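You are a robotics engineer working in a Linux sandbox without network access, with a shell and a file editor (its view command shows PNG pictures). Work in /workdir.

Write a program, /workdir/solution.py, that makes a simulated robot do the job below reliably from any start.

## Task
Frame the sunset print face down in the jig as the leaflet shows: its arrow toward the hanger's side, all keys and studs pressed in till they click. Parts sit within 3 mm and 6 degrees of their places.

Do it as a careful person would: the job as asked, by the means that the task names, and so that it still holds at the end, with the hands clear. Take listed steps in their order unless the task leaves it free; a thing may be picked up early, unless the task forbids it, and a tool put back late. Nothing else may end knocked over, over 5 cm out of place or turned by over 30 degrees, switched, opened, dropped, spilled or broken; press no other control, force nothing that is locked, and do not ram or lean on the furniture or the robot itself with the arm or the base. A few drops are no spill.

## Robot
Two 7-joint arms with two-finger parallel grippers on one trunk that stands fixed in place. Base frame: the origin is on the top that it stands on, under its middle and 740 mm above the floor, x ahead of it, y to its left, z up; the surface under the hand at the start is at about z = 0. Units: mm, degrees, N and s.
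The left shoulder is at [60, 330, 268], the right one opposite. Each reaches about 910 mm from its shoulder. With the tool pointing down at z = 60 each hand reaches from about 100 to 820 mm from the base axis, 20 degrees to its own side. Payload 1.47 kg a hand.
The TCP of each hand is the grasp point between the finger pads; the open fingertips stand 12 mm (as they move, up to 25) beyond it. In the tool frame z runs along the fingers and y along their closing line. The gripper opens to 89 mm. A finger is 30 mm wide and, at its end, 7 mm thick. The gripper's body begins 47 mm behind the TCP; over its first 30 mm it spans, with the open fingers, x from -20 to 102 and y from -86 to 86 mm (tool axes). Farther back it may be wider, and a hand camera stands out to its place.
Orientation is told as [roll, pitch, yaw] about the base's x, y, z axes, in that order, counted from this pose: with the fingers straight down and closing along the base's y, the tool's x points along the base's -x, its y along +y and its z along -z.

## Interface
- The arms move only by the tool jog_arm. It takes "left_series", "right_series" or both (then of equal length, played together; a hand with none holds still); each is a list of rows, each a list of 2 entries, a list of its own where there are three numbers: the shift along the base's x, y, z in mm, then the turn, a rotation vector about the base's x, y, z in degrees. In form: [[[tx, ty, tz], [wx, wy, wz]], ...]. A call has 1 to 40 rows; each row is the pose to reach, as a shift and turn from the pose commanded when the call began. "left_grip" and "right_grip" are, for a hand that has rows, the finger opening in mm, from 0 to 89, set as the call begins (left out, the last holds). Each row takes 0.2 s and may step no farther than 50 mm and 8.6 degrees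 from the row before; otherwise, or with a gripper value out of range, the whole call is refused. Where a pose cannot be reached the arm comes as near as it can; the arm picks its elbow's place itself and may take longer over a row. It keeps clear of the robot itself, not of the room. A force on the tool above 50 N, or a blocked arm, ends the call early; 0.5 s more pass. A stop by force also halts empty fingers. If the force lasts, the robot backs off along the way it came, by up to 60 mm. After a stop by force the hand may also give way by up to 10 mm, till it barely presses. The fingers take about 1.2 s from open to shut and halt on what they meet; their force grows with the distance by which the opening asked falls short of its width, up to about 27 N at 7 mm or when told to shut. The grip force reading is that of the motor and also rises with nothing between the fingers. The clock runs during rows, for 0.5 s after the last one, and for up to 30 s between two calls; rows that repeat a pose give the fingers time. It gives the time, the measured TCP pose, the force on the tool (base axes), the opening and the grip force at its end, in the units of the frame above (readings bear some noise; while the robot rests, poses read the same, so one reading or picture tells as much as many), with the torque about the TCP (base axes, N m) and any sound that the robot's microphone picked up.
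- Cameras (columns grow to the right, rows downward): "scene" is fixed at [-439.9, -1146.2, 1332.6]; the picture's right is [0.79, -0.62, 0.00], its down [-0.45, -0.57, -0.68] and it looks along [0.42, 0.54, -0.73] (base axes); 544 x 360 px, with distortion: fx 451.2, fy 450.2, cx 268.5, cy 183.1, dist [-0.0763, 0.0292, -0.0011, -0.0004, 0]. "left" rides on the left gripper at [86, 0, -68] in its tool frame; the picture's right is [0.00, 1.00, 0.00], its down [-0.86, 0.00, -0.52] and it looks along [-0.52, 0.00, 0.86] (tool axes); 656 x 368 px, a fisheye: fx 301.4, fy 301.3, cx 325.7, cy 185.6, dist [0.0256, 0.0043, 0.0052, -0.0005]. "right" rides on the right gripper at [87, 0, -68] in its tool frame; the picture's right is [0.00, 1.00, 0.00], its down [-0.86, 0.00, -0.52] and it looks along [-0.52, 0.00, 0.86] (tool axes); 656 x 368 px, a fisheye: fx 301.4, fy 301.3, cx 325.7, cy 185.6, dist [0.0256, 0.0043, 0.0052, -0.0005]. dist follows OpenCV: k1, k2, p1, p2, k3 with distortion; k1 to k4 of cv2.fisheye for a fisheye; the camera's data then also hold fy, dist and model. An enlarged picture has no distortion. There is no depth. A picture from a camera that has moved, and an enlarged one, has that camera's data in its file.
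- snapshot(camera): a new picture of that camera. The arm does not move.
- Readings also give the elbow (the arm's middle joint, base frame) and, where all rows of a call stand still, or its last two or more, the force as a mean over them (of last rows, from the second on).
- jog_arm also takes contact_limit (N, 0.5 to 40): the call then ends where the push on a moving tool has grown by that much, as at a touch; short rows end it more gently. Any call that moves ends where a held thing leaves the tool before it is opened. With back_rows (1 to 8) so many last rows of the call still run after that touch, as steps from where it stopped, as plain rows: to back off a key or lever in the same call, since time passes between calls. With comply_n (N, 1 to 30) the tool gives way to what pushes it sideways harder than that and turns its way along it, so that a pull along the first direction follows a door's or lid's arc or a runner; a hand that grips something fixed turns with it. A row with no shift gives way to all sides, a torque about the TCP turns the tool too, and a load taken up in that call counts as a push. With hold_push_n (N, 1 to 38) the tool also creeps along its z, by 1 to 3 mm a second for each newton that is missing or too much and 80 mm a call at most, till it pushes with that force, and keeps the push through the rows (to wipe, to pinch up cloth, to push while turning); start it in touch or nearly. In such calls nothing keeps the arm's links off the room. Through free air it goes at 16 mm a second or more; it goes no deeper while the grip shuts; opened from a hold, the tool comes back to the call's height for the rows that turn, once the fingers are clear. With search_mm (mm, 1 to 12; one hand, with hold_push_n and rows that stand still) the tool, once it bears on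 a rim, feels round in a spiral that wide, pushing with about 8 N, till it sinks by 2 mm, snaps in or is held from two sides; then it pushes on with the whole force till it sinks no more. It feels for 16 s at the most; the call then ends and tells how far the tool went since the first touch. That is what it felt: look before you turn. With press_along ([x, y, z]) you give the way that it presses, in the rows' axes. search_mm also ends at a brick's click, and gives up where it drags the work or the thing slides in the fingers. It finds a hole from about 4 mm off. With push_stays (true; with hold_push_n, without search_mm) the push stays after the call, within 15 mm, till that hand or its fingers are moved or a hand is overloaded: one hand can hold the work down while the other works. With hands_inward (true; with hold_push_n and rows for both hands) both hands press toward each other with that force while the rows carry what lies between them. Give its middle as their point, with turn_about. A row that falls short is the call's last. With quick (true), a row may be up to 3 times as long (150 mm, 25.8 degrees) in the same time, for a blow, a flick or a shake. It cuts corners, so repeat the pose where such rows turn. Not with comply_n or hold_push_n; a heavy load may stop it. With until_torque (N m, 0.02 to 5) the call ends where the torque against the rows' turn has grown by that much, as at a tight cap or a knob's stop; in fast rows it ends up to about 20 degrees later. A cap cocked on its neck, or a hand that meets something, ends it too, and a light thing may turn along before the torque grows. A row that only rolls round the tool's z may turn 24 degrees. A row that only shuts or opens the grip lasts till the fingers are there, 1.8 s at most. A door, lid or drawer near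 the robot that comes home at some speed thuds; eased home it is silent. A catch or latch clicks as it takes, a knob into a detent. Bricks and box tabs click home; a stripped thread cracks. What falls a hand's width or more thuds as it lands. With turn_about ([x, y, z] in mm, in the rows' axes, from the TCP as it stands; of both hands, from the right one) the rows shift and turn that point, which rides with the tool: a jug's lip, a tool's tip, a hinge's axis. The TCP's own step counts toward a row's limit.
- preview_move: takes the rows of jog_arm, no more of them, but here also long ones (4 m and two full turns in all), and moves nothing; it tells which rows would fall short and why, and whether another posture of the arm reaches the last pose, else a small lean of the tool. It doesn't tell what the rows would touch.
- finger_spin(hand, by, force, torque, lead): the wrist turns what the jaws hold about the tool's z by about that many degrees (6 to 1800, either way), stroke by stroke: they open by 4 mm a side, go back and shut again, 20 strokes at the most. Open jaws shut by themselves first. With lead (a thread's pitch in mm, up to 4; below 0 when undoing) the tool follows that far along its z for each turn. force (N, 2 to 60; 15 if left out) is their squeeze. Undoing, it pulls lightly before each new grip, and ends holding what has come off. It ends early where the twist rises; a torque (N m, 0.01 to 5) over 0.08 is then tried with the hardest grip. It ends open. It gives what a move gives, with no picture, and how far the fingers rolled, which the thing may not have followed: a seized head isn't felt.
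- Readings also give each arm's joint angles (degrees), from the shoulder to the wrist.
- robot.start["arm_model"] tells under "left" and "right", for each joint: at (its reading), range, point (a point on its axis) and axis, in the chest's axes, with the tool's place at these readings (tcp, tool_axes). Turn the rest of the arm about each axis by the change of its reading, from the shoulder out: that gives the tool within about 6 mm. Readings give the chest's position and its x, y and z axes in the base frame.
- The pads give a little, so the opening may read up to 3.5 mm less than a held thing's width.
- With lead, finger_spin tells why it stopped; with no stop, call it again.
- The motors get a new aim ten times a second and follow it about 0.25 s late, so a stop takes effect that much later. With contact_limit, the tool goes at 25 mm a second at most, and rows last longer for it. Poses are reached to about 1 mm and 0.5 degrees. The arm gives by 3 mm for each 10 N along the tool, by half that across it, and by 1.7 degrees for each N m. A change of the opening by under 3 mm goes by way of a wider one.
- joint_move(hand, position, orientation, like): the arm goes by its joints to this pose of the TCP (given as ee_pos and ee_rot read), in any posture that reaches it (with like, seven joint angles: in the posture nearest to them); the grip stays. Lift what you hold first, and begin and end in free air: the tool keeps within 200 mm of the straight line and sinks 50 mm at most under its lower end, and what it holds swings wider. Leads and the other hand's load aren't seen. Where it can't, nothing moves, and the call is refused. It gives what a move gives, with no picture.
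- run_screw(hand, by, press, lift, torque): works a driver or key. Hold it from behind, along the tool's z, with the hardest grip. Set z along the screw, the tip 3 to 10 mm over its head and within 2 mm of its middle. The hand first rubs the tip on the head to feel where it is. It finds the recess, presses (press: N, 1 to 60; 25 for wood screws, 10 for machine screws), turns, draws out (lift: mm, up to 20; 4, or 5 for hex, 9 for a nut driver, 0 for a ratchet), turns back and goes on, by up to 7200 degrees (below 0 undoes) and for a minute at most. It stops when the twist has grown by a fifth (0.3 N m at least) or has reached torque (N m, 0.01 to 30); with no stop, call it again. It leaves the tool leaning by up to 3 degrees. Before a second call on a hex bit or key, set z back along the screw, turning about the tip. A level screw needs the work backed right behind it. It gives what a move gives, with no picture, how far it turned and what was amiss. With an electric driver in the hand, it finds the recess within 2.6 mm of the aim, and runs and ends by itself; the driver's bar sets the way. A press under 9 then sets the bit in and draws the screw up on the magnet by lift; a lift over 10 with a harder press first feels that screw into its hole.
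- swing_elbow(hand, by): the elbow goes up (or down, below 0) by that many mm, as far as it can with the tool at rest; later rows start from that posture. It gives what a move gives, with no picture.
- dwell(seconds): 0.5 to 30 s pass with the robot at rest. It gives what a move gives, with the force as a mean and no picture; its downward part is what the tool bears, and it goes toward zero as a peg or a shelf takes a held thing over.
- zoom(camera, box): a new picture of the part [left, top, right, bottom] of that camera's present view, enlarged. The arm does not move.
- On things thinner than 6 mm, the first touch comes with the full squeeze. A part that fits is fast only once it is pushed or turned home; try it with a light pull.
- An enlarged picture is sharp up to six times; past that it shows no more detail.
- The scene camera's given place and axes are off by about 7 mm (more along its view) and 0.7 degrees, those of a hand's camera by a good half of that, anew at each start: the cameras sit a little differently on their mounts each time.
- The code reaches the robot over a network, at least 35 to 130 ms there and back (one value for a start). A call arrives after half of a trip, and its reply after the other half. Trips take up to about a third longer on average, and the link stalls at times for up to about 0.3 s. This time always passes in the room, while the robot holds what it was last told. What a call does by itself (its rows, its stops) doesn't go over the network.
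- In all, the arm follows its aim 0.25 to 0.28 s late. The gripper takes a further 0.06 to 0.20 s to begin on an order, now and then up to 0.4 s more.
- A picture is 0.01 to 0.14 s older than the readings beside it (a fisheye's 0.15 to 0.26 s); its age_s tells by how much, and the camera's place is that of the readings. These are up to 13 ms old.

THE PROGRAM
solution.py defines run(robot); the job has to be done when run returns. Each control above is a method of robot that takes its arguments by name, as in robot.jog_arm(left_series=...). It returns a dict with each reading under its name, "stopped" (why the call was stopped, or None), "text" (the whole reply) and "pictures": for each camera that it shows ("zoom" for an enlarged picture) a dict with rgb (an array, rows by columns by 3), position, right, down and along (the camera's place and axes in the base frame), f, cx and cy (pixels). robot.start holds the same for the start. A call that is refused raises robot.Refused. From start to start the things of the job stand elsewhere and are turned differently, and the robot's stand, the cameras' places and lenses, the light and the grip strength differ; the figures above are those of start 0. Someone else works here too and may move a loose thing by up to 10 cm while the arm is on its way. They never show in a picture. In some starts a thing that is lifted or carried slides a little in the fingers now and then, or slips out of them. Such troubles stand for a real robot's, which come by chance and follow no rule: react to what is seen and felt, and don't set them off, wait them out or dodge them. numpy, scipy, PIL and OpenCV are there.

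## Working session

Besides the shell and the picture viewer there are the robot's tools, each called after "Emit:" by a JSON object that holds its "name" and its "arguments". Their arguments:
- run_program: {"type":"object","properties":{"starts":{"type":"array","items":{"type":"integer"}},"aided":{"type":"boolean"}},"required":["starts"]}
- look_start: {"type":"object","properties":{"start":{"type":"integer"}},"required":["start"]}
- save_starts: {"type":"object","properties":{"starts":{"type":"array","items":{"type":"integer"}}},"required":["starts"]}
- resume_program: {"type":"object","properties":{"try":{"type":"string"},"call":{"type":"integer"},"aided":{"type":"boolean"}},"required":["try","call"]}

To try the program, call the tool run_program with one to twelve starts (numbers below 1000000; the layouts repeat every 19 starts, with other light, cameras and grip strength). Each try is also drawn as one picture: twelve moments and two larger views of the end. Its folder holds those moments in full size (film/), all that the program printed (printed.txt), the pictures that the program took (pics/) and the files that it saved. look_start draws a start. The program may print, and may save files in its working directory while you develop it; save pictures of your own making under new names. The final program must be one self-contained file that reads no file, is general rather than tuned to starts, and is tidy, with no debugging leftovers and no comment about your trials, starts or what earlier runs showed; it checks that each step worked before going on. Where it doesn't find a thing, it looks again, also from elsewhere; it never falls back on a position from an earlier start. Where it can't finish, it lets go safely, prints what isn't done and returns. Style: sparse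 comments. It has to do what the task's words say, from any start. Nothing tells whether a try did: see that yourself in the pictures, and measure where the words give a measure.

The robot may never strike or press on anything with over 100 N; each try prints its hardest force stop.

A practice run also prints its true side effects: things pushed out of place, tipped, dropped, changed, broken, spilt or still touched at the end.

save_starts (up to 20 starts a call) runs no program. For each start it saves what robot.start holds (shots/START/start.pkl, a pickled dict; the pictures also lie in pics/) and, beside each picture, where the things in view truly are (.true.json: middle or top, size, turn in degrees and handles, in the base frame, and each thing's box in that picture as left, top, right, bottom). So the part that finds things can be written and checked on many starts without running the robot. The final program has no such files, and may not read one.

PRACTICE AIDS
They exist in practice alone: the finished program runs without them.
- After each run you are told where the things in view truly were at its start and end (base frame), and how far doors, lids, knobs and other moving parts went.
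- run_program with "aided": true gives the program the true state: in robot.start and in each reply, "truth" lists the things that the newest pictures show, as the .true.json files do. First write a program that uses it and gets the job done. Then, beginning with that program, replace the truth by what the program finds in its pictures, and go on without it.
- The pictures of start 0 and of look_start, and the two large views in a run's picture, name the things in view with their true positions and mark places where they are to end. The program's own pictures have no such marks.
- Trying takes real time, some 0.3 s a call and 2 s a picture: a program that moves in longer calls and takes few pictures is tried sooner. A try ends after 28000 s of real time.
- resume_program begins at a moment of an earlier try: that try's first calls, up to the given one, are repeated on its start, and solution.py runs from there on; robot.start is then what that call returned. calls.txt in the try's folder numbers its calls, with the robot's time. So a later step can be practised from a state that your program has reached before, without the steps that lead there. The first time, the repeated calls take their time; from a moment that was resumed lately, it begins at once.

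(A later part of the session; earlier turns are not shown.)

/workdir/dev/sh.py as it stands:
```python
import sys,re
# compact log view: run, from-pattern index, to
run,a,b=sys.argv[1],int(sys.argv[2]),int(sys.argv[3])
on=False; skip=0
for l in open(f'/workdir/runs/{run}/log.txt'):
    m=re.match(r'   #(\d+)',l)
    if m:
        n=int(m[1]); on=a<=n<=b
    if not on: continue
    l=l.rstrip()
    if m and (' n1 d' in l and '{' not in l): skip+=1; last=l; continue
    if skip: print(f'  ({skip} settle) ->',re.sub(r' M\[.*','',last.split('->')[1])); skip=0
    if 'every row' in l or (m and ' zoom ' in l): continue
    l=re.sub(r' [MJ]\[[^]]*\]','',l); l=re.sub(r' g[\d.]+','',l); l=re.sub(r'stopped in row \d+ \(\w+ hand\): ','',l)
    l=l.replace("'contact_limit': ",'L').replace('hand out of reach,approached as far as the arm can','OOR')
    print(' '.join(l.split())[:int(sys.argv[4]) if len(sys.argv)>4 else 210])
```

```bash
cd /workdir && cat src/h_job.py
```

```text
# ---------------------------------------------------------------- the job

def sits_in(thing, slot):
    """Whether a part is so nearly in its slot that a fingertip can do the rest."""
    T = inv(slot) @ thing.T
    aside, above, turn = norm(T[:2, 3]), T[2, 3], abs(heading(T[:3, 0]))
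    if thing.shape in RAILS:
        return aside < 2.5 and abs(above) < 5 and turn < 2
    if thing.shape in (KEY, PANE, MOUNT):
        turn = min(turn, 180 - turn)
    if thing.shape in SHEETS:
        return above < 16 and turn < 4 and (abs(T[0, 3]) < 60 and abs(T[1, 3]) < 6 or abs(T[0, 3]) < 6 and abs(T[1, 3]) < 20)
    return aside < 3 and above < 9 and abs(T[2, 2]) > 0.9 and (turn < 12 or thing.shape is STUD)


def hover_height(shape):
    return 26 if shape in RAILS else 16 if shape in SHEETS else 22


class Job:
    def __init__(self, robot):
        self.robot = robot
        self.hand, self.idle = Hand(robot, "left"), Hand(robot, "right")
        self.bench = self.jammed = None
        self.load = self.held = self.width = self.first_sight = None
        self.surveys = self.dead_ends = 0
        self.failed = []

    # ------------------------------------------------------------ getting about

    def room_taken(self, opening=0):
        if self.load:
            return laden(self.load.shape, self.held, self.width)
        return hand_cloud(20, 5 * np.ceil(max(opening, self.hand.opening, 20) / 10) - 10)

    def route_to(self, T, opening=0):
        return route(self.hand, self.hand.aim, T, Relief(self.bench.things() if self.bench else []), self.room_taken(opening))

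    def travel(self, T, **options):
        """A hand that leans far comes down only once its elbow is up."""
        stops, step = self.route_to(T, options.get("grip", 0)), 30 if self.load else 42
        if tilt(T @ DOWN) > 31:
            self.hand.go(*stops[:-1], step=step, rest=0)
            self.hand.lift_elbow()
            stops = [T]
        self.hand.go(*stops, step=step, **options)

    def unwind(self, beyond):
        if self.hand.askew > beyond:
            self.hand.unwind(self.route_to(pose((340, 330 * self.hand.sign, 370), 180) @ DOWN))

    def park(self):
        self.unwind(45)
        self.travel(pose((230, 580 * self.hand.sign, 280), 180 + 30 * self.hand.sign) @ DOWN, rest=0)

    def use(self, hand):
        if hand is not self.hand:
            self.park()
            self.hand, self.idle = hand, self.hand

    # ------------------------------------------------------------ looking

    def overview(self):
        """Pictures of the whole table from both hands, from other places each time."""
        if self.surveys == 6:
            raise Lost("it was not found on the table")
        dx, dy, turn = ((0, 0, 0), (-25, 60, 12), (20, -60, -12))[self.surveys % 3]
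        self.surveys += 1
        views = []
        for hand in (self.hand, self.idle):
            self.use(hand)
            for x, z, pitch in ((430, 360, 7), (290, 340, 0)):
                self.travel(pose((x + dx, (200 + dy) * hand.sign, z), 180 + turn * hand.sign, pitch) @ DOWN, grip=89)
                views += [hand.zoom(box) for box in ((110, 0, 346, 236), (306, 0, 542, 236))]
            if not self.bench:
                learn_grey(hand, views[-4:])
        return views

    def calibrate(self):
        hand, jig, views = self.hand, self.bench.jig, []
        corner = min(apply(jig, prism(rectangle(-92, 92, -45, 45), 45)), key=lambda p: norm(p - hand.shoulder - (200, 0, 0)))
        stands = [pose(jig[:3, 3] + (-40, y * hand.sign, 210), 180) for y in (150, -150)]
        stands += [pose(corner, heading(corner - hand.shoulder) + 180 + twist) for twist in (-88, 88)]
        for T in stands:
            out = (T[:3, 3] - hand.shoulder) * (1, 1, 0)
            self.travel(shifted(T, unit(out) * min(0, 610 - norm(out))) @ DOWN)
            views.append(hand.look(JIG.box(jig, 8)))
        mount, jig, share = calibrate(hand, jig, views)
        if share < 0.6:
            raise Trouble("the jig does not look the same from all sides")
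        hand.mount, self.bench.jig = mount, jig

    def prepare(self):
        for hand in (self.hand, self.idle):
            hand.go(pose((420, 330 * hand.sign, 340), 180) @ DOWN, rest=0)
        self.use(self.idle)
        while True:
            try:
                views = self.overview()
                self.bench = Bench(views)
                for hand in (self.hand, self.idle):
                    self.use(hand)
                    self.calibrate()
                self.bench.mat = find_mat(views)
                return self.bench.review(views)
            except Trouble:
                self.hand.rise(40)

    def survey(self):
        views = self.overview()
        self.bench.find_jig(views)
        self.bench.loose = []
        self.bench.review(views)

    def watch(self, points, distance, may_swap=True):
        """Two views of the points from different sides."""
        middle, views, relief = points.mean(0), [], Relief(self.bench.things())

        def stands(hand):
            found = [hand.viewpoint(middle, distance, twist * np.sign(hand.wrist + 0.01), pitch)
                     for pitch in (0, -18, 18, -30) for twist in (55, -55, 25, -25, 95, -95, 0, 140, -140)]
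            return sorted((T for T in found if hand.strain(T) < 3), key=lambda T: hand.strain(T) > 1.2)

        if may_swap and not self.load and 2.5 * len(stands(self.hand)) < len(stands(self.idle)):
            self.use(self.idle)
        hand = self.hand
        for T in stands(hand):
            eye = apply(T, hand.mount[:3, 3])
            if (len(views) < 2 and all(unit(eye - middle) @ unit(view.camera[:3, 3] - middle) < 0.95 for view in views)
                    and not any(shape.hides(apply(inv(at), [middle]), apply(inv(at), eye), 0) for shape, at in self.bench.tall())
                    and relief.lift(apply(T, self.room_taken(89))) < -10 and hand.reaches(self.route_to(T, 89))):
                self.travel(T, grip=0 if self.load else 89)
                views.append(hand.look(points))
                views[-1].blockers += [(self.load.shape, hand.tool @ self.held)] if self.load else []
        if not views and not self.load and may_swap:
            self.use(self.idle)
            return self.watch(points, distance, False)
        if not views:
            raise Trouble("there is no place to look from")
        return views

    def look_round(self, point):
        bench = self.bench
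        views = self.watch(point * (1, 1, 0) + block(-135, 135, -135, 135, 10, 20), 290)
        seen = [view for view in views if view.shows(apply(bench.jig, PATCHES[JIG][0][1])).mean() > 0.2]
        if seen:
            jig, share = fit(JIG, bench.jig, seen, reach=6, others=bench.parts())
            if share < 0.35:
                bench.find_jig(self.watch(JIG.box(bench.jig, 100), 340))
            elif norm(between(bench.jig, jig)) > 1.5:
                bench.jig = jig
        bench.review(views, self.load and self.load.shape)

    def inspect(self, thing):
        """Finds out from close by how a thing lies."""
        thing.failures += 1
        views = self.watch(thing.shape.box(thing.T, 22), 170 + thing.shape.radius * 0.8)
        self.bench.loose.remove(thing)
        found = [other for other in self.bench.review(views) if norm(other.place - thing.place) < 25]
        for other in found:
            other.sure = True
        if not found:
            raise Trouble(f"the {thing.shape.name} is not where it was")

    # ------------------------------------------------------------ taking

    def goals_for(self, thing, slots, relief, spot_count):
        in_jig, spots = slot_goals(thing.shape, slots, self.bench.jig), self.bench.free_spots(thing)[:spot_count]
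        return lambda grip: in_jig + mat_goals(thing.shape, grip, spots, relief)

    def approach(self, tool):
        """Poses over a grip: to look from, and to come down from between the fingers."""
        out = unit((0, 0, 1) - tool[:3, 1] * tool[2, 1])
        return shifted(tool, out * 20 + (0, 0, 25)), shifted(tool, out * 20)

    def choose_plan(self, thing, slots):
        """The easiest plan that the arm can follow."""
        relief, everything, refused = Relief(self.bench.things(thing)), Relief(self.bench.things()), self.failed[:]

        def like_refused(plan, refusals):
            return any(plan.hand is hand and norm(between(T, end @ plan.grip) / (2, 2, 2, 1, 1, 3)) < 8
                       for hand, T in refusals for end in (thing.T, plan.goal.T))

        def cost(plan):
            return plan.cost + 0.8 * sum(hand is plan.hand for hand, _ in refused) + 2 * bool(refused and plan.hand is not self.hand)

        for spot_count, limit in ((0, 10), (1, np.inf), (3, np.inf)):
            found = plans(thing, [self.hand, self.idle], relief, self.goals_for(thing, slots, relief, spot_count))
            found = [plan for plan in found if plan.cost < limit]
            for _ in range(14):
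                found = list(itertools.dropwhile(lambda plan: like_refused(plan, refused), sorted(found, key=cost)))
                if not found:
                    break
                plan = found[0]
                hand, take, put = plan.hand, thing.T @ plan.grip, plan.goal.T @ plan.grip
                self.use(hand)
                if norm((apply(take, WRIST) - hand.shoulder)[:2]) < 212:
                    self.unwind(20)
                hand.grip(plan.width + 2 * plan.margin)
                there = route(hand, hand.aim, self.approach(take)[0], everything, self.room_taken()) + [take]
                on = route(hand, take, raised(put, 22), relief, laden(thing.shape, inv(plan.grip), plan.width))
                if not hand.reaches(there):
                    refused.append((hand, take))
                elif not hand.reaches(there + on):
                    refused.append((hand, put))
                else:
                    return plan
        return None

    def in_fingers(self, view, guesses, enough):
        """Fits the load, which can only slide and turn between the pads."""
        tool = self.hand.tool
        T, share = seek(self.load.shape, [tool @ guess for guess in guesses], [view], enough,
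                        slack=(5, 1, 5, 0.5, 8, 0.5), reach=2, axes=tool[:3, :3])
        return inv(tool) @ T, share

    def pick(self, thing, slots):
        thing.failures += 1
        if thing.shape is STUD and abs(thing.T[2, 2]) < 0.99:
            thing.T = thing.T @ pose(yaw=heading(thing.T[2]))
        plan = self.choose_plan(thing, slots)
        if not plan:
            self.dead_ends += 1
            if self.dead_ends > 7:
                raise Lost(f"no way was found to take the {thing.shape.name}")
            thing.sure, self.failed = False, []
            return self.unwind(10)
        self.failed.append((plan.hand, thing.T @ plan.grip))
        hand, shape, others = plan.hand, thing.shape, self.bench.opaque(thing)
        self.travel(self.approach(thing.T @ plan.grip)[0])
        score, T = recheck(thing, [hand.look(shape.box(thing.T, 10))], others)
        if score < 0.4:
            thing.sure = False
            raise Trouble(f"the {shape.name} is not as it was")
        thing.T, take = T, T @ plan.grip

        hand.play(hand.line(self.approach(take)[1], 10))
        if not hand.feel(take, 4) and norm(between(hand.tool, take)[:3]) > 2.5:
            thing.sure = False
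            raise Trouble(f"the fingers did not get down to the {shape.name}")
        hand.settle(take, 0.5)
        hand.grip(0)
        hand.play([hand.aim] * 2)
        if abs(hand.opening - plan.width) > 3.5:
            thing.sure = False
            hand.grip(plan.width + 2 * plan.margin)
            raise Trouble(f"the fingers did not close on the {shape.name}")

        view = hand.look(shape.box(T, 10))
        score, T = recheck(thing, [view], others)
        self.bench.loose.remove(thing)
        self.load, self.width, self.jammed, self.failed = Thing(shape, T), plan.width, None, []
        self.held = squared(inv(hand.tool) @ (T if score > 0.4 else thing.T), inv(plan.grip))
        self.first_sight = self.held, *self.in_fingers(view, [self.held], 0)
        hand.rise(20)

    # ------------------------------------------------------------ placing

    def check_load(self, view):
        """Follows the load if it has slid since it was taken."""
        held, seen, share = self.first_sight
        turn = 4 if self.load.shape in SOLES else 14
        steps = [(0, 0, 0), (0, 3, 0), (0, 0, 1), (0, 0, -1), (4, 0, 0), (-4, 0, 0), (0, 6, 0), (0, 3, 2), (0, 3, -2)]
        now, now_share = self.in_fingers(view, [nudged(seen, np.array([x, 0, z, 0, a * turn, 0])) for x, z, a in steps], 0.8 * share)
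        if now_share < 0.45 * share:
            raise Trouble(f"the {self.load.shape.name} has moved in the fingers")
        slide = between(seen, now)
        slide[:3] *= norm(slide[:3]) > 0.8
        slide[3:] *= norm(slide[3:]) > turn / 5
        self.held = nudged(held, slide)

    def let_go(self, T, sure):
        self.hand.grip(self.width + 9)
        self.bench.loose.append(Thing(self.load.shape, T, sure))
        self.load = None
        self.hand.play([self.hand.aim] * (1 if sure else 5))
        self.hand.rise(25)

    def deliver(self, stage):
        hand, shape, relief = self.hand, self.load.shape, Relief(self.bench.things())
        slots = self.bench.open_slots(shape) if shape is stage and self.load.failures < 2 else []
        self.load.failures += 1
        grip = inv(self.held)
        options = []
        for goal in self.goals_for(self.load, slots, relief, 3)(grip):
            tool = raised(goal.T, goal.fall) @ grip
            cost = placing_costs(goal._replace(fall=goal.fall + 1), grip, self.width, relief)[0] + hand.strain(tool)
            if cost < np.inf and relief.lift(apply(tool, hand_cloud(self.width, 4.5))) < 1.5:
                rank = next((k // 2 for k, slot in enumerate(slots) if slot is goal.slot), 8)
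                options.append((cost + abs(hand.twist(tool) - hand.wrist) / 200 + 2.5 * rank, goal))
        for _, goal in sorted(options, key=lambda option: option[0])[:30]:
            up = release_height(goal, grip, self.width, relief)[0]
            hover = raised(goal.T @ grip, hover_height(shape))
            if hand.reaches(self.route_to(hover) + [raised(goal.T @ grip, up)]):
                self.travel(hover)
                return self.put_down(goal, relief) if goal.slot is None else self.insert(goal)
        self.lower_load()

    def lower_load(self):
        """Puts the load down right where it is."""
        lowest = apply(self.hand.aim, self.room_taken())[:, 2].min()
        self.hand.feel(raised(self.hand.aim, -lowest), 4, 5)
        self.let_go(self.hand.tool @ self.held, False)

    def put_down(self, goal, relief):
        grip = inv(self.held)
        self.hand.feel(raised(goal.T @ grip, release_height(goal, grip, self.width, relief)[0]), 3, 2)
        self.let_go(goal.T, False)

    def insert(self, goal):
        hand, shape, bench = self.hand, self.load.shape, self.bench
        view = hand.look(shape.box(raised(goal.T, hover_height(shape) / 2), 32))
        self.check_load(view)
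        view.blockers.append((shape, hand.tool @ self.held))
        model, own = (JIG, (JIG,)) if shape in RAILS else (FRAME, RAILS)
        jig, share = fit(model, bench.jig, [view], (*LYING[:5], 1), others=[o for o in bench.opaque() if o[0] not in own])
        if share < 0.3:
            raise Trouble("the jig is not where it was")
        up = release_height(goal, inv(self.held), self.width, Relief(bench.things()))[0]
        entry = jig @ inv(bench.jig) @ goal.T
        if model is JIG or norm(between(goal.T, entry)) > 2:
            bench.jig = jig
        try:
            ways = {LONG_RAIL: self.lay_long_rail, SHORT_RAIL: self.lay_short_rail, KEY: self.plug_in, STUD: self.plug_in}
            ways.get(shape, self.lay_sheet)(entry, up)
        except Slip:
            pass
        self.let_go(jig @ goal.slot, True)

    def lay_long_rail(self, entry, up):
        """Lowers one end, slides it to its stop, lowers the other end and slides the rail outward."""
        hand, (x, y) = self.hand, entry[:3, :2].T
        level, tipped = (entry @ pose((102, 2, up - 7), pitch=pitch) @ pose((-105, 0, 9)) @ inv(self.held) for pitch in (0, 3))
        hand.play(hand.line(raised(tipped, 14), 3) + [raised(tipped, 14)])
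        if not hand.feel(tipped, 3, 2):
            raise Trouble("the long rail does not go in")
        hand.feel(shifted(hand.aim, 5.5 * x), 2.5, 0.7)
        hand.feel(raised(nudged(hand.aim, between(tipped, level)), -2), 8, 1.5)
        hand.feel(shifted(hand.aim, -3.5 * y), 3, 0.7)

    def lay_short_rail(self, entry, up):
        """Pushes the mitres together above the stops, eases off and goes down."""
        hand, y, tool = self.hand, entry[:3, 1], entry @ inv(self.held)
        hand.play([shifted(raised(tool, hover_height(SHORT_RAIL)), -3 * y)] * 2)
        hand.feel(shifted(raised(tool, 9), -3 * y), 3)
        for ease in (0.8, 0.3, 1.4, 0):
            hand.settle(shifted(raised(tool, 9), -2 * y), 0.6)
            hand.feel(shifted(hand.aim, 5 * y), 6, 0.7)
            hand.settle(shifted(raised(tool, 9), y * (y @ between(tool, hand.tool)[:3] - ease)), 0.35)
            hand.feel(raised(hand.aim, up - 9), 5, 1)
            if hand.tool[2, 3] < tool[2, 3] + up + 2.5:
                return hand.feel(shifted(raised(tool, up), -0.5 * y), 3, 0.7)
        raise Trouble("the short rail does not go in")

    def lay_sheet(self, entry, up):
        """Dips the low end into the frame and slides it to the rail."""
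        hand, tool = self.hand, entry @ inv(self.held)
        x, y = entry[:3, :2].T * (1, 1, 0) * -np.sign(entry[2, 0])
        hand.play([shifted(raised(tool, hover_height(PANE)), -2 * x)] * 2)
        hand.feel(shifted(raised(tool, 5), -2 * x), 3)
        for aside in (0, 0.8, -0.8, 1.6, -1.6):
            hand.settle(shifted(raised(tool, 5), aside * y - 2 * x), 0.35)
            hand.feel(raised(hand.aim, up - 5), 2, 1)
            if hand.tool[2, 3] < tool[2, 3] + up + 1.5:
                return hand.feel(shifted(hand.aim, 3 * x), 3, 1)
        raise Trouble(f"the {self.load.shape.name} does not go in")

    def plug_in(self, entry, up):
        """Starts a key or stud in its hole."""
        hand, tool = self.hand, entry @ inv(self.held)
        for search in (2.5, 4):
            hand.settle(raised(tool, 13), 0.35)
            hand.clicked = False
            hand.feel(raised(tool, up), 5, 1)
            if hand.tool[2, 3] > tool[2, 3] + 9:
                hand.play([hand.aim] * 4, hold_push_n=8, search_mm=search)
            if hand.tool[2, 3] < tool[2, 3] + 9:
                return
            hand.rise(12)
        raise Trouble(f"the {self.load.shape.name} does not go in")

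    def point_at(self, place, every, relief, opening=0):
        """Brings the fingertips over a place, turned by a multiple of every; gives the pose at which they reach it."""
        hand = self.hand
        top = min((place @ pose((0, 0, finger_reach(opening)), turn) @ DOWN for turn in range(0, 360, every)),
                  key=lambda T: abs(hand.twist(T) - hand.wrist) / 30 + hand.strain(T)
                  + 100 * (relief.lift(apply(T, hand_cloud(opening, 0))) > 1))
        self.travel(raised(top, 16), grip=opening)
        hand.settle(raised(top, 16), 0.8)
        return top

    def shove_in(self, thing, relief, all_round):
        """Slides the fingertips over the rails to the opening, to push in a sheet that rests on them."""
        hand = self.hand
        for x, y, turn in [(0, 78.5, 90), (0, 78.5, 270)] + [(x, 28.5, turn) for turn in (0, 180) for x in ((55, -55) if all_round else (0,))]:
            side = self.bench.jig @ pose(yaw=turn) @ pose((x, y, RAIL_TOP))
            over = 0 if all_round else apply(inv(side) @ thing.T, thing.shape.corners)[:, 1].max()
            if all_round:
                hand.feel(raised(self.point_at(side @ pose((0, 16, 0)), 180, relief), -3), 2, 1.5)
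            elif over > 4:
                hand.feel(self.point_at(side @ pose((0, 16 + over, 1.2)), 180, relief), 2, 1.5)
            else:
                continue
            hand.feel(shifted(hand.aim, -(9 + over) * side[:3, 1]), 6, 1.5)
            hand.rise(20)

    def secure(self, thing, slot):
        """Feels whether a part lies all the way down, and presses keys and studs till they click."""
        hand, shape, bench = self.hand, thing.shape, self.bench
        self.jammed, place = slot, bench.jig @ slot
        relief = Relief(bench.things(thing))

        def press(force, depth):
            hand.feel(raised(top, -depth), force, 1)
            return hand.tool[2, 3] - top[2, 3]

        for attempt in range(3 if shape in SHEETS else 1):
            if shape in SHEETS:
                self.shove_in(thing, relief, attempt > 0)
            top = self.point_at(raised(place, shape.corners[:, 2].max()), 180 if shape in SOLES else 30, relief, 36 * (shape is MOUNT))
            proud = press(2, 4)
            for force in (5, 10, 20) if shape in (KEY, STUD) else ():
                if -1.3 < proud < 9 and (proud > 1.3 or not hand.clicked):
                    proud = press(force, 16)
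            hand.rise(45)
            if proud < 1.3:
                break
        if abs(proud) > 1.3:
            thing.sure = False
            raise Trouble(f"the {shape.name} is not seated")
        if shape in RAILS:
            score, thing.T = recheck(Thing(shape, place), [hand.look(shape.box(place, 15))], bench.opaque(thing))
            if score < 0.35 or not sits_in(thing, place):
                thing.sure = False
                raise Trouble(f"the {shape.name} is out of place")
        bench.loose.remove(thing)
        bench.fitted.append((shape, slot))

    # ------------------------------------------------------------ the order of work

    def step(self, shape):
        bench, slots = self.bench, self.bench.open_slots(shape)
        self.unwind(105 if self.load else 65)
        if self.load:
            return self.deliver(shape)
        for thing, slot in itertools.product(bench.lying(shape), slots):
            if slot is not self.jammed and sits_in(thing, bench.jig @ slot):
                return self.secure(thing, slot)
        if not bench.lying(shape):
            return self.survey()

        def on_jig(thing):
            return (abs(apply(inv(bench.jig), thing.place)[:2]) < (125, 75)).all()

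        thing = min(bench.lying(shape) + [other for other in bench.loose if on_jig(other)],
                    key=lambda t: (t.failures, not on_jig(t), not t.sure, norm(t.place - bench.jig[:3, 3])))
        near = [other for other in bench.loose if other.failures < thing.failures - 1
                and thing.shape.gap(apply(inv(thing.T) @ other.T, other.shape.corners)).min() < 25]
        thing = near[0] if near else thing
        if not thing.sure:
            return self.inspect(thing)
        self.jammed = None
        self.pick(thing, slots[:2] if thing.shape is shape else [])

    def retreat(self):
        """Draws the hand up and, from a tight spot, toward the middle of the table."""
        hand = self.hand
        hand.rise(35)
        if hand.strain(hand.aim) > 2.5:
            inward = np.array([350, 60 * hand.sign, 0]) - hand.aim[:3, 3] * (1, 1, 0)
            hand.play(hand.line(self.route_to(shifted(hand.aim, 140 * unit(inward)))[0], 15))
            hand.play(hand.line(shifted(hand.aim, 140 * unit(inward)), 20))

    def recover(self):
        point = apply(self.hand.tool, (0, 0, 25))
        if self.load and self.hand.opening < self.width - 4:
            self.load = None
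        try:
            self.retreat()
            self.look_round(point)
        except Slip:
            self.load = None
        except (Trouble, self.robot.Refused):
            self.hand.rise(20)

    def assemble(self):
        self.prepare()
        for shape in SLOTS:
            for _ in range(25 + 10 * len(SLOTS[shape])):
                try:
                    self.step(shape)
                except (Trouble, self.robot.Refused) as trouble:
                    print(f"Looking again: {trouble}.")
                    self.recover()
                if not self.bench.open_slots(shape):
                    break
            else:
                raise Lost("it would not go into its place")

    def withdraw(self):
        for action in (lambda: self.load and self.lower_load(), lambda: self.hand.rise(30), self.park):
            try:
                action()
            except (Trouble, self.robot.Refused) as trouble:
                print(f"While withdrawing: {trouble}.")


def run(robot):
    job = Job(robot)
    try:
        job.assemble()
        print("The print is framed.")
    except (Lost, Trouble, robot.Refused) as reason:
        left = [shape.name for shape in SLOTS for _ in (job.bench.open_slots(shape) if job.bench else SLOTS[shape])]
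        print(f"Not done: {', '.join(left)}. Stopped at the first of these, as {reason}.")
    job.withdraw()
```

```bash
cd /workdir && cat dev/build.sh dev/ed.py dev/log.py dev/trace.py dev/drop.py dev/off.py; cat /tmp/c.sh; ls runs | tail -20
```

```text
#!/bin/bash
cd /workdir
if [ "$1" = final ]; then cat src/*.py > solution.py; else cat src/*.py dev/log.py dev/trace.py "$@" > solution.py; fi
python3 -c "import runpy; runpy.run_path('/workdir/solution.py')" && wc -l solution.py; rm -f log.txt
def sub(f,a,b):
    f='/workdir/src/'+f; s=open(f).read(); assert s.count(a)==1,(f,a,s.count(a)); open(f,'w').write(s.replace(a,b))
def cut(f,a,b,new):
    f='/workdir/src/'+f; s=open(f).read(); i=s.index(a); j=s.index(b,i); open(f,'w').write(s[:i]+new+s[j:])
import pickle as _pk, time as _time
_LOG=open('log.txt','w'); _V=[]
np.set_printoptions(precision=2,suppress=True,linewidth=200)
def log(*a): print(*a,file=_LOG,flush=True)
class _Robot:
    def __init__(s,r): s.r=r; s.start=r.start; s.Refused=r.Refused; s.n=0; s.truth=r.start.get('truth'); s.t=0
    def __getattr__(s,name):
        def f(**k):
            r=getattr(s.r,name)(**k); s.n+=1
            if r.get('truth'): s.truth=r['truth']
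            if name=='jog_arm':
                d='left' if 'left_series' in k else 'right'; s.t=r['t']
                o={a:b for a,b in k.items() if 'series' not in a}
                tail=' | '.join(l for l in r['text'].split('\n') if l and not l.startswith(('left_','right_','chest','t:','head','left joints','right joints')))
                log(f"   #{s.n} t{r['t']:.0f} {d[0]} n{len(k[d+'_series'])} d{np.round(k[d+'_series'][-1][0],1)} {o or ''} -> {r[d+'_ee_pos']} {r[d+'_ee_rot']} F{r[d+'_force']} M{r[d+'_moment']} o{r[d+'_opening']} g{r[d+'_grasp_force']} J{[round(a) for a in r[d+'_joint angles']]} {tail[:400].replace('the force on the tool changed by as much as was asked; the commanded pose now lies on the row'+chr(39)+'s line, as far along as the tool got','touch')}".replace(', ',','))
            elif name=='preview_move': log(f"   #{s.n} preview {r['text'][:200]}")
            elif name in('joint_move','swing_elbow'): log(f"   #{s.n} t{r['t']:.0f} {name} {k} -> {r[k['hand']+'_ee_pos']} {r[k['hand']+'_ee_rot']} J{r[k['hand']+'_joint angles']} E{r[k['hand']+'_elbow']} {r['stopped']}")
            else: log(f"   #{s.n} {name} v{len(_V)} {r.get('right_ee_pos','')}")
            return r
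        return f
_vi=View.__init__
def _vinit(s,picture,hand):
    _vi(s,picture,hand); p=dict(picture); p['rgb']=cv2.imencode('.png',p['rgb'],[cv2.IMWRITE_PNG_COMPRESSION,1])[1]; s.n=len(_V); _V.append(1)
    with open('views.pk','ab') as f: _pk.dump(dict(pic=p,side=hand.side,tool=hand.tool,opening=hand.opening,mount=hand.mount,grey=hand.grey),f)
View.__init__=_vinit
def P(T): return np.r_[T[:3,3],Rotation.from_matrix(T[:3,:3]).as_euler('xyz',degrees=True)[::-1]]

def _d(x):
    if isinstance(x,Thing): return f"<{x.shape.name} {P(x.T).round(1)} s{int(x.sure)} f{x.failures}>"
    if isinstance(x,Shape): return x.name
    if isinstance(x,Plan): return f"Plan(c{x.cost:.1f} {x.hand.side} w{x.width} m{x.margin} tip{apply(x.grip,(0,0,finger_reach(x.width))).round(1)} {_d(x.goal)} put{P(x.goal.T@x.grip@DOWN).round()})"
    if isinstance(x,Goal): return f"Goal({P(x.T).round(1)} {'mat' if x.slot is None else 'slot'})"
    if isinstance(x,View): return f"v{x.n}"
    if isinstance(x,np.ndarray): return str(P(x).round(2)) if x.shape==(4,4) else str(x.round(1)) if x.size<7 else '.'
    if isinstance(x,(list,tuple)): return '['+' '.join(map(_d,x))+']' if len(x)<18 and not any(isinstance(y,tuple) for y in x) else '.'
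    if isinstance(x,(float,np.floating)): return f"{x:.2f}"
    return str(x) if isinstance(x,(int,bool,str)) else ''
def _trace(owner,name,before=True,after=False,nargs=9):
    f=owner[name] if isinstance(owner,dict) else getattr(owner,name)
    def g(*a,**k):
        if before: log(' '.join((name.upper()+' '+' '.join(map(_d,a[:nargs]))).split()))
        try: r=f(*a,**k)
        except Exception as e:
            if not getattr(e,'logged',0): log('!!',name,type(e).__name__,e); e.logged=1
            raise
        if after: log(' '.join((f" ={name} "+('' if before else ' '.join(map(_d,a[:nargs])))+' -> '+_d(r)).split()))
        return r
    if isinstance(owner,dict): owner[name]=g
    else: setattr(owner,name,g)
for _n in 'survey look_round inspect pick put_down insert secure recover lower_load'.split(): _trace(Job,_n,nargs=2)
_trace(Job,'step',False); _trace(Job,'calibrate',False)
_trace(Job,'choose_plan',False,True,0); _trace(Job,'in_fingers',False,True,2); _trace(Bench,'review',False,True,2)
_trace(globals(),'recheck',False,True,2); _trace(globals(),'calibrate',False,True,0)
_fit=fit
def fit(shape,guess,*a,**k):
    r=_fit(shape,guess,*a,**k)
    if shape in(JIG,FRAME) and 'others' in k: log('=fit',shape.name,_d(a[0]),between(guess,r[0]).round(2),_d(r[1]))
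    return r
_run=run
def run(robot):
    r=_Robot(robot); t=_time.process_time(); _run(r); log('END',r.t,'cpu',round(_time.process_time()-t))

_step=Job.step
def _cap(s,shape):
    if s.robot.t>2200 or s.robot.n>1500: raise Lost('dev cap')
    return _step(s,shape)
Job.step=_cap

# practice only: lets go of parts on the way, to exercise the recovery
_P={LONG_RAIL:0.25,SHORT_RAIL:0.25,KEY:0.25,STUD:0.3,PANE:0.6,MOUNT:0.6,PRINT:0.6,BACKING:0.6}
_RNG=[]; _N={}
_travel=Job.travel
def _dtravel(s,T,**o):
    if not _RNG: _RNG.append(np.random.default_rng(int(s.robot.start['pictures']['left']['rgb'].sum())))
    r=_RNG[0]
    if s.load and not o and r.random()<_P[s.load.shape]*0.5**_N.get(s.load.shape,0):
        _N[s.load.shape]=_N.get(s.load.shape,0)+1
        h=s.hand; poses=[X for leg in h.legs(s.route_to(T),30) for X in leg]
        k=int(r.integers(1,len(poses))); log('DROP',s.load.shape.name,k,len(poses),P(poses[k]@s.held).round())
        h.play(poses[:k]); h.play((poses[k:]+poses[-1:]*3)[:3],s.width+14); h.grip(0)
        raise Slip('a part was let go for practice')
    return _travel(s,T,**o)
Job.travel=_dtravel
def _cap(s,shape):
    if s.robot.t>2800 or s.robot.n>1700: raise Lost('dev cap')
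    return _step(s,shape)
Job.step=_cap
import sys,glob,pickle,types,os
os.chdir('/workdir')
for _f in sorted(glob.glob('src/*.py')): exec(compile(open(_f).read(),_f,'exec'))
np.set_printoptions(precision=2,suppress=True,linewidth=170)
def load(s):
    d=pickle.load(open(sorted(glob.glob(f'runs/00[67]_start{s}/views.pkl'))[-1],'rb'))
    H={k:types.SimpleNamespace(mount=d['mount'][k],side=k) for k in('left','right')}
    V=[]
    for v in d['V']:
        p=dict(v['pic']); p['rgb']=cv2.imdecode(p['rgb'],1); h=H[v['side']]; h.tool=v['tool']; h.opening=v['opening']
        w=View(p,h); w.tag=v['tag']; w.raw=p['rgb']; V.append(w)
    return H,V,d['truth']
def calib(H,V,tr,verbose=False):
    t=[t for t in tr if t['name']=='framing jig'][0]; out={}
    for k,h in H.items():
        m0=h.mount; h.mount,J,q=calibrate(h,pose((*t['centre'][:2],21),t['yaw']),[v for v in V if v.hand is h and v.tag in('jig','survey') and v.shows(apply(pose((*t['centre'][:2],22),t['yaw']),prism(rectangle(-110,110,-60,60),7))).sum()>=2])
        out[k]=J
        if verbose: print(k[0],between(np.eye(4),inv(m0)@h.mount),between(pose((*t['centre'][:2],21),t['yaw']),J),round(q,2))
    return out
def draw(v,things,im=None,others=(),col=(0,255,0)):
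    im=np.uint8(v.rgb).copy() if im is None else im
    for shape,T in things:
        p,_=shape.outline(apply(inv(T),v.camera[:3,3])); p=apply(T,p)
        if len(p):
            for u in v.pixels(p[v.shows(p,others)]): cv2.circle(im,tuple(int(c) for c in np.round(u*16)),16,col,-1,cv2.LINE_AA,4)
    return im
def mont(ims,cols,sc=1,out='/tmp/a.png'):
    ims=[cv2.resize(i,None,fx=sc,fy=sc,interpolation=cv2.INTER_AREA) for i in ims]
    h=max(i.shape[0] for i in ims); w=max(i.shape[1] for i in ims)
    W=np.zeros((h*((len(ims)+cols-1)//cols),w*cols,3),np.uint8)
    for k,i in enumerate(ims): W[h*(k//cols):h*(k//cols)+i.shape[0],w*(k%cols):w*(k%cols)+i.shape[1]]=i if i.ndim==3 else i[...,None]
    cv2.imwrite(out,W[...,::-1])
def ortho(v,T,x0,x1,y0,y1,z,res):
    X,Y=np.meshgrid(np.arange(x0,x1,1/res),np.arange(y1,y0,-1/res))
    return np.uint8(sample(v.rgb,v.pixels(apply(T,np.dstack([X,Y,X*0+z])))))
def yawof(T): return heading(T[:3,0])
STARTS=[0,2,3,4,5,6,8,9,11,12,17]
def full(s):
    H,V,tr=load(s); f=f'/tmp/cal{s}.pk'
    if not os.path.exists(f): J=calib(H,V,tr); pickle.dump((J,{k:h.mount for k,h in H.items()}),open(f,'wb'))
    J,m=pickle.load(open(f,'rb'))
    for k in H: H[k].mount=m[k]
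    sv=[v for v in V if v.tag=='survey']
    for h in H.values(): learn_grey(h,[v for v in sv if v.hand is h])
    return H,V,tr,J,sv
def views(run):
    d=sorted(glob.glob(f'runs/{run}*'))[-1] if not os.path.isdir(f'runs/{run}') else f'runs/{run}'
    V=[]; f=open(d+'/views.pk','rb')
    while True:
        try: v=pickle.load(f)
        except EOFError: break
        V.append(v)
    class L:
        def __len__(s): return len(V)
        def __getitem__(s,i):
            v=V[i]; p=dict(v['pic']); p['rgb']=cv2.imdecode(p['rgb'],1)
            w=View(p,types.SimpleNamespace(mount=v['mount'],side=v['side'],tool=v['tool'],opening=v['opening'],grey=v['grey'])); w.raw=p['rgb']; w.pic=p; return w
    return L()
def P(T): return np.r_[T[:3,3],Rotation.from_matrix(T[:3,:3]).as_euler('xyz',degrees=True)[::-1]]
def fake(side):
    h=Hand.__new__(Hand); h.side=side; h.sign=1 if side=='left' else -1; h.shoulder=np.array([60.,330*h.sign,0]); h.aim=pose((400,0,100),180)@DOWN; h.wrist=0; return h
def bench_of(run):
    SH={s.name:s for s in SLOTS}; f=f'/tmp/bench_{run}.pk'
    if not os.path.exists(f):
        V=views(run); sv=[V[i] for i in range(8)]; fin={}
        import re
        side=None
        for l in open(f'runs/{run}/log.txt'):
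            m=re.match(r'   #\d+ t\d+ ([lr]) ',l)
            if m: side={'l':'left','r':'right'}[m[1]]
            m=re.match(r'=calibrate -> \[\[(.*?)\]',l)
            if m: p=np.array(m[1].split(),float); fin[side]=pose(p[:3],*p[3:])
        for v in sv:
            g=next(V[i].hand for i in range(8,16,4) if V[i].hand.side==v.hand.side); v.hand.mount=fin[v.hand.side]; v.hand.grey=g.grey
        b=Bench(sv); b.review(sv); pickle.dump((b.mat,b.jig,[(t.shape.name,t.T,t.sure) for t in b.loose]),open(f,'wb'))
    M,J,L=pickle.load(open(f,'rb'))
    b=Bench.__new__(Bench); b.mat=M; b.jig=J; b.fitted=[]; b.loose=[Thing(SH[n],T,u) for n,T,u in L]; return b
#!/bin/bash
# run pattern nth before after
n=$(grep -n "$2" runs/$1/log.txt | sed -n "$3p" | cut -d: -f1); c=$(head -$n runs/$1/log.txt | grep -o '^   #[0-9]*' | tail -1 | tr -d ' #'); python3 dev/sh.py $1 $((c-$4)) $((c+$5)) ${6:-150}
017_start96
017_start97
017_start99
018_start113
018_start114
018_start116
018_start117
018_start119
018_start122
018_start127
018_start128
018_start131
019_start114
019_start127
019_start134
019_start137
019_start139
019_start140
019_start142
019_start144
```

```bash
cd /workdir && for r in 019_start139 019_start127 019_start134; do echo == $r; grep -n '!!\|DROP\|END' runs/$r/log.txt | cut -c1-130; done; /tmp/c.sh 019_start139 "does not go in" 1 28 22 170
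```

```text
== 019_start139
69:DROP long rail 1 9 [204. 142.  53. -91.   0.   0.]
73:!! step Slip a part was let go for practice
208:DROP short rail 2 6 [427. -27.  61.  -0.  -0.  -0.]
212:!! step Slip a part was let go for practice
348:!! insert Trouble the short rail does not go in
674:DROP print 6 13 [ 322.  228.   66. -100.    4.    0.]
678:!! step Slip a part was let go for practice
777:!! pick Lost no way was found to take the print
780:END 1052.1 cpu 231
== 019_start127
63:DROP long rail 1 8 [233.  65.  53. -90.   0.  -0.]
67:!! step Slip a part was let go for practice
424:!! pick Trouble the key is not as it was
513:!! insert Trouble the key does not go in
611:DROP pane 10 12 [412.  66.  66. -90.  -8.   0.]
615:!! step Slip a part was let go for practice
720:!! secure Trouble the pane is not seated
819:DROP mount 4 11 [449. 204.  67. -90.  -4.   0.]
823:!! step Slip a part was let go for practice
906:!! insert Trouble the mount does not go in
1065:DROP backing 7 11 [407. 122.  68. -92.  -6.   0.]
1069:!! step Slip a part was let go for practice
1108:!! pick Slip a part slipped out of the fingers
1369:END 1969.3 cpu 342
== 019_start134
67:DROP long rail 4 8 [315.  15.  55. -91.   0.   0.]
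71:!! step Slip a part was let go for practice
155:!! pick Trouble the fingers did not get down to the long rail
197:!! pick Trouble the fingers did not get down to the long rail
239:!! pick Trouble the fingers did not get down to the long rail
280:!! pick Trouble the long rail is not as it was
338:DROP long rail 1 4 [344.  11.  55. -88.  -0.   2.]
342:!! step Slip a part was let go for practice
475:DROP short rail 6 10 [ 435. -124.   61.   15.    0.   -0.]
479:!! step Slip a part was let go for practice
652:!! pick Trouble the key is not as it was
695:DROP key 3 10 [ 455. -154.   58.   83.   -0.    0.]
699:!! step Slip a part was let go for practice
908:DROP mount 4 11 [449. 155.  67. -91.  -3.   0.]
912:!! step Slip a part was let go for practice
980:!! inspect Trouble the print is not where it was
1013:DROP print 10 13 [394.  41.  67. -91.  -7.   0.]
1017:!! step Slip a part was let go for practice
1109:DROP backing 6 11 [405.  99.  68. -92.  -5.   0.]
1113:!! step Slip a part was let go for practice
1226:DROP stud 1 7 [277.  -5.  66.  -0.   0.   0.]
1230:!! step Slip a part was let go for practice
1480:END 2018.6 cpu 511
  (5 settle) ->  [412.4,206.5,63.2] [0.0,-0.1,-179.9] F[0.7,0.0,-0.5]
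#241 t416 l n9 d[ 0. 0. -8.7] {L5} -> [412.5,205.9,57.6] [-0.1,-0.2,-179.9] F[0.2,1.0,0.5] o26.0 touch
#242 t417 l n2 d[-0. 2.3 5.5] -> [412.4,208.1,63.1] [0.1,-0.1,-179.9] F[-0.2,-1.5,0.6] o26.0
  (2 settle) ->  [412.2,208.6,63.6] [0.1,0.0,-179.8] F[0.0,-1.8,1.6]
#245 t421 l n8 d[ 0. -5. -0.] {L6} -> [412.2,205.5,62.9] [-0.2,0.0,-180.0] F[0.7,3.6,-0.3] o26.0
  (3 settle) ->  [412.1,205.7,63.3] [0.0,-0.1,-179.9] F[-0.1,0.0,-0.4]
#249 t426 l n9 d[ 0. 0. -8.7] {L5} -> [412.7,205.9,57.6] [0.0,-0.1,-179.9] F[-0.3,0.6,1.3] o26.0 touch
#250 t427 l n2 d[-0. 3.1 5.5] -> [412.0,207.6,62.2] [0.2,0.0,-180.0] F[0.4,-2.9,-1.0] o26.0
  (1 settle) ->  [412.0,208.6,63.4] [0.1,-0.1,-179.9] F[-0.4,-2.1,1.3]
#252 t430 l n8 d[ 0. -5. -0.] {L6} -> [412.1,205.5,63.4] [-0.2,0.0,-180.0] F[1.4,3.0,0.1] o26.0
  (1 settle) ->  [412.0,207.2,63.1] [0.0,-0.1,-179.9] F[-0.5,-0.8,-0.6]
#254 t433 l n9 d[ 0. 0. -8.7] {L5} -> [412.4,207.4,57.4] [0.0,-0.1,-179.9] F[-0.6,-1.6,0.7] o26.0 touch
#255 t434 l n2 d[-0. 2. 5.7] -> [412.3,208.8,63.7] [0.2,-0.1,-179.9] F[0.8,-2.8,0.5] o26.0
#256 t436 l n8 d[ 0. -5. -0.] {L6} -> [412.2,205.4,62.5] [-0.2,-0.1,-180.0] F[0.5,3.4,-0.3] o26.0
  (7 settle) ->  [411.9,205.5,63.2] [-0.1,0.1,-179.9] F[2.2,2.6,-0.8]
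#264 t444 l n9 d[ 0. 0. -8.7] {L5} -> [412.1,205.5,57.5] [-0.1,-0.1,-179.9] F[1.4,0.6,0.3] o26.0 touch
!! insert Trouble the short rail does not go in
RECOVER
#265 t446 l n6 d[ 0. 0. 35.] -> [412.0,204.3,94.0] [0.0,-0.1,-179.9] F[-0.9,1.4,0.0] o26.0
LOOK_ROUND [412.1 205.5 32.5]
#267 t449 l n14 d[ 22.3 11.2 127.9] -> [433.5,214.8,222.5] [-0.3,0.0,-144.6] F[-0.4,0.4,-0.4] o26.0
#270 t455 l n23 d[-19.5 -35.7 0. ] -> [414.5,179.6,220.8] [-0.3,-0.1,105.7] F[-0.6,0.2,-0.5] o26.0
=fit jig [v41 v42] [ 0.15 -0.07 -0.01 0.01 0. -0. ] 0.87
=recheck <backing [391.1 365.2 20.8 -89.9 -0. 0. ] s1 f0> [v41] -> [0.57 [391.1 365. 20.84 -89.99 -0.02 0.02]]
=recheck <mount [479.1 365. 19.9 -89.9 -0. 0. ] s1 f0> [v42] -> [0.85 [479.12 364.86 19.87 -89.98 -0.03 0.02]]
=recheck <key [304.5 232.2 15.4 60.9 -0. 0. ] s1 f0> [v42 v41] -> [0.90 [303.99 231.94 15.4 61.35 -0. 0. ]]
=recheck <stud [ 404.6 -116.1 23. -1.1 -0. 0. ] s1 f0> [v41] -> [0.69 [ 404.09 -116.32 23. -1.09 -0. 0. ]]
=recheck <key [297.7 61.3 15.4 1.5 0. 0. ] s1 f0> [v42] -> [0.92 [297.01 60.44 15.42 1.8 0. 0. ]]
=review [v41 v42] -> []
#273 t461 l n19 d[ -2.8 26. -140.3] -> [411.4,206.5,81.4] [-0.2,-0.2,179.9] F[-0.3,0.4,-0.5] o26.0
INSERT Goal([ 412. 206.8 30. -180. -0. -0. ] slot)
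=in_fingers v43 -> [[ -0.79 0.07 28.1 179.94 -0. 179.91] 0.94]
=fit jig [v43] [ 0.24 -0.27 0. -0. 0. 0.09] 0.97
#275 t462 l n2 d[0.4 2.7 3.2] -> [411.6,209.1,84.2] [-0.2,-0.2,179.8] F[-0.5,-0.7,-0.6] o26.0
#276 t464 l n6 d[ 0. 0. -17.] {L3} -> [412.3,210.4,67.1] [-0.3,-0.3,179.9] F[-0.5,-0.5,0.3] o26.0
  (1 settle) ->  [412.1,208.4,67.1] [-0.2,-0.2,179.9] F[1.0,-0.7,0.5]
#278 t467 l n8 d[ 0. -5. -0.] {L6} -> [412.4,205.1,66.8] [-0.5,0.0,-179.9] F[0.9,5.8,-1.2] o26.0
  (5 settle) ->  [412.2,205.6,66.4] [-0.1,0.0,-180.0] F[0.4,1.0,0.7]
#284 t474 l n9 d[ 0. 0. -8.7] {L5} -> [411.9,205.8,57.7] [-0.1,-0.1,-180.0] F[0.0,1.5,0.6] o26.0 touch
#285 t474 l n2 d[-0. 1.2 -0.1] {L3} -> [411.5,206.8,57.5] [0.0,0.0,-180.0] F[2.0,0.5,0.6] o26.0
#286 t476 l n1 d[0. 0. 0.] {'left_grip': 35.0} -> [411.6,206.8,57.5] [0.0,0.0,-180.0] F[-0.5,-0.2,0.4] o34.9
```

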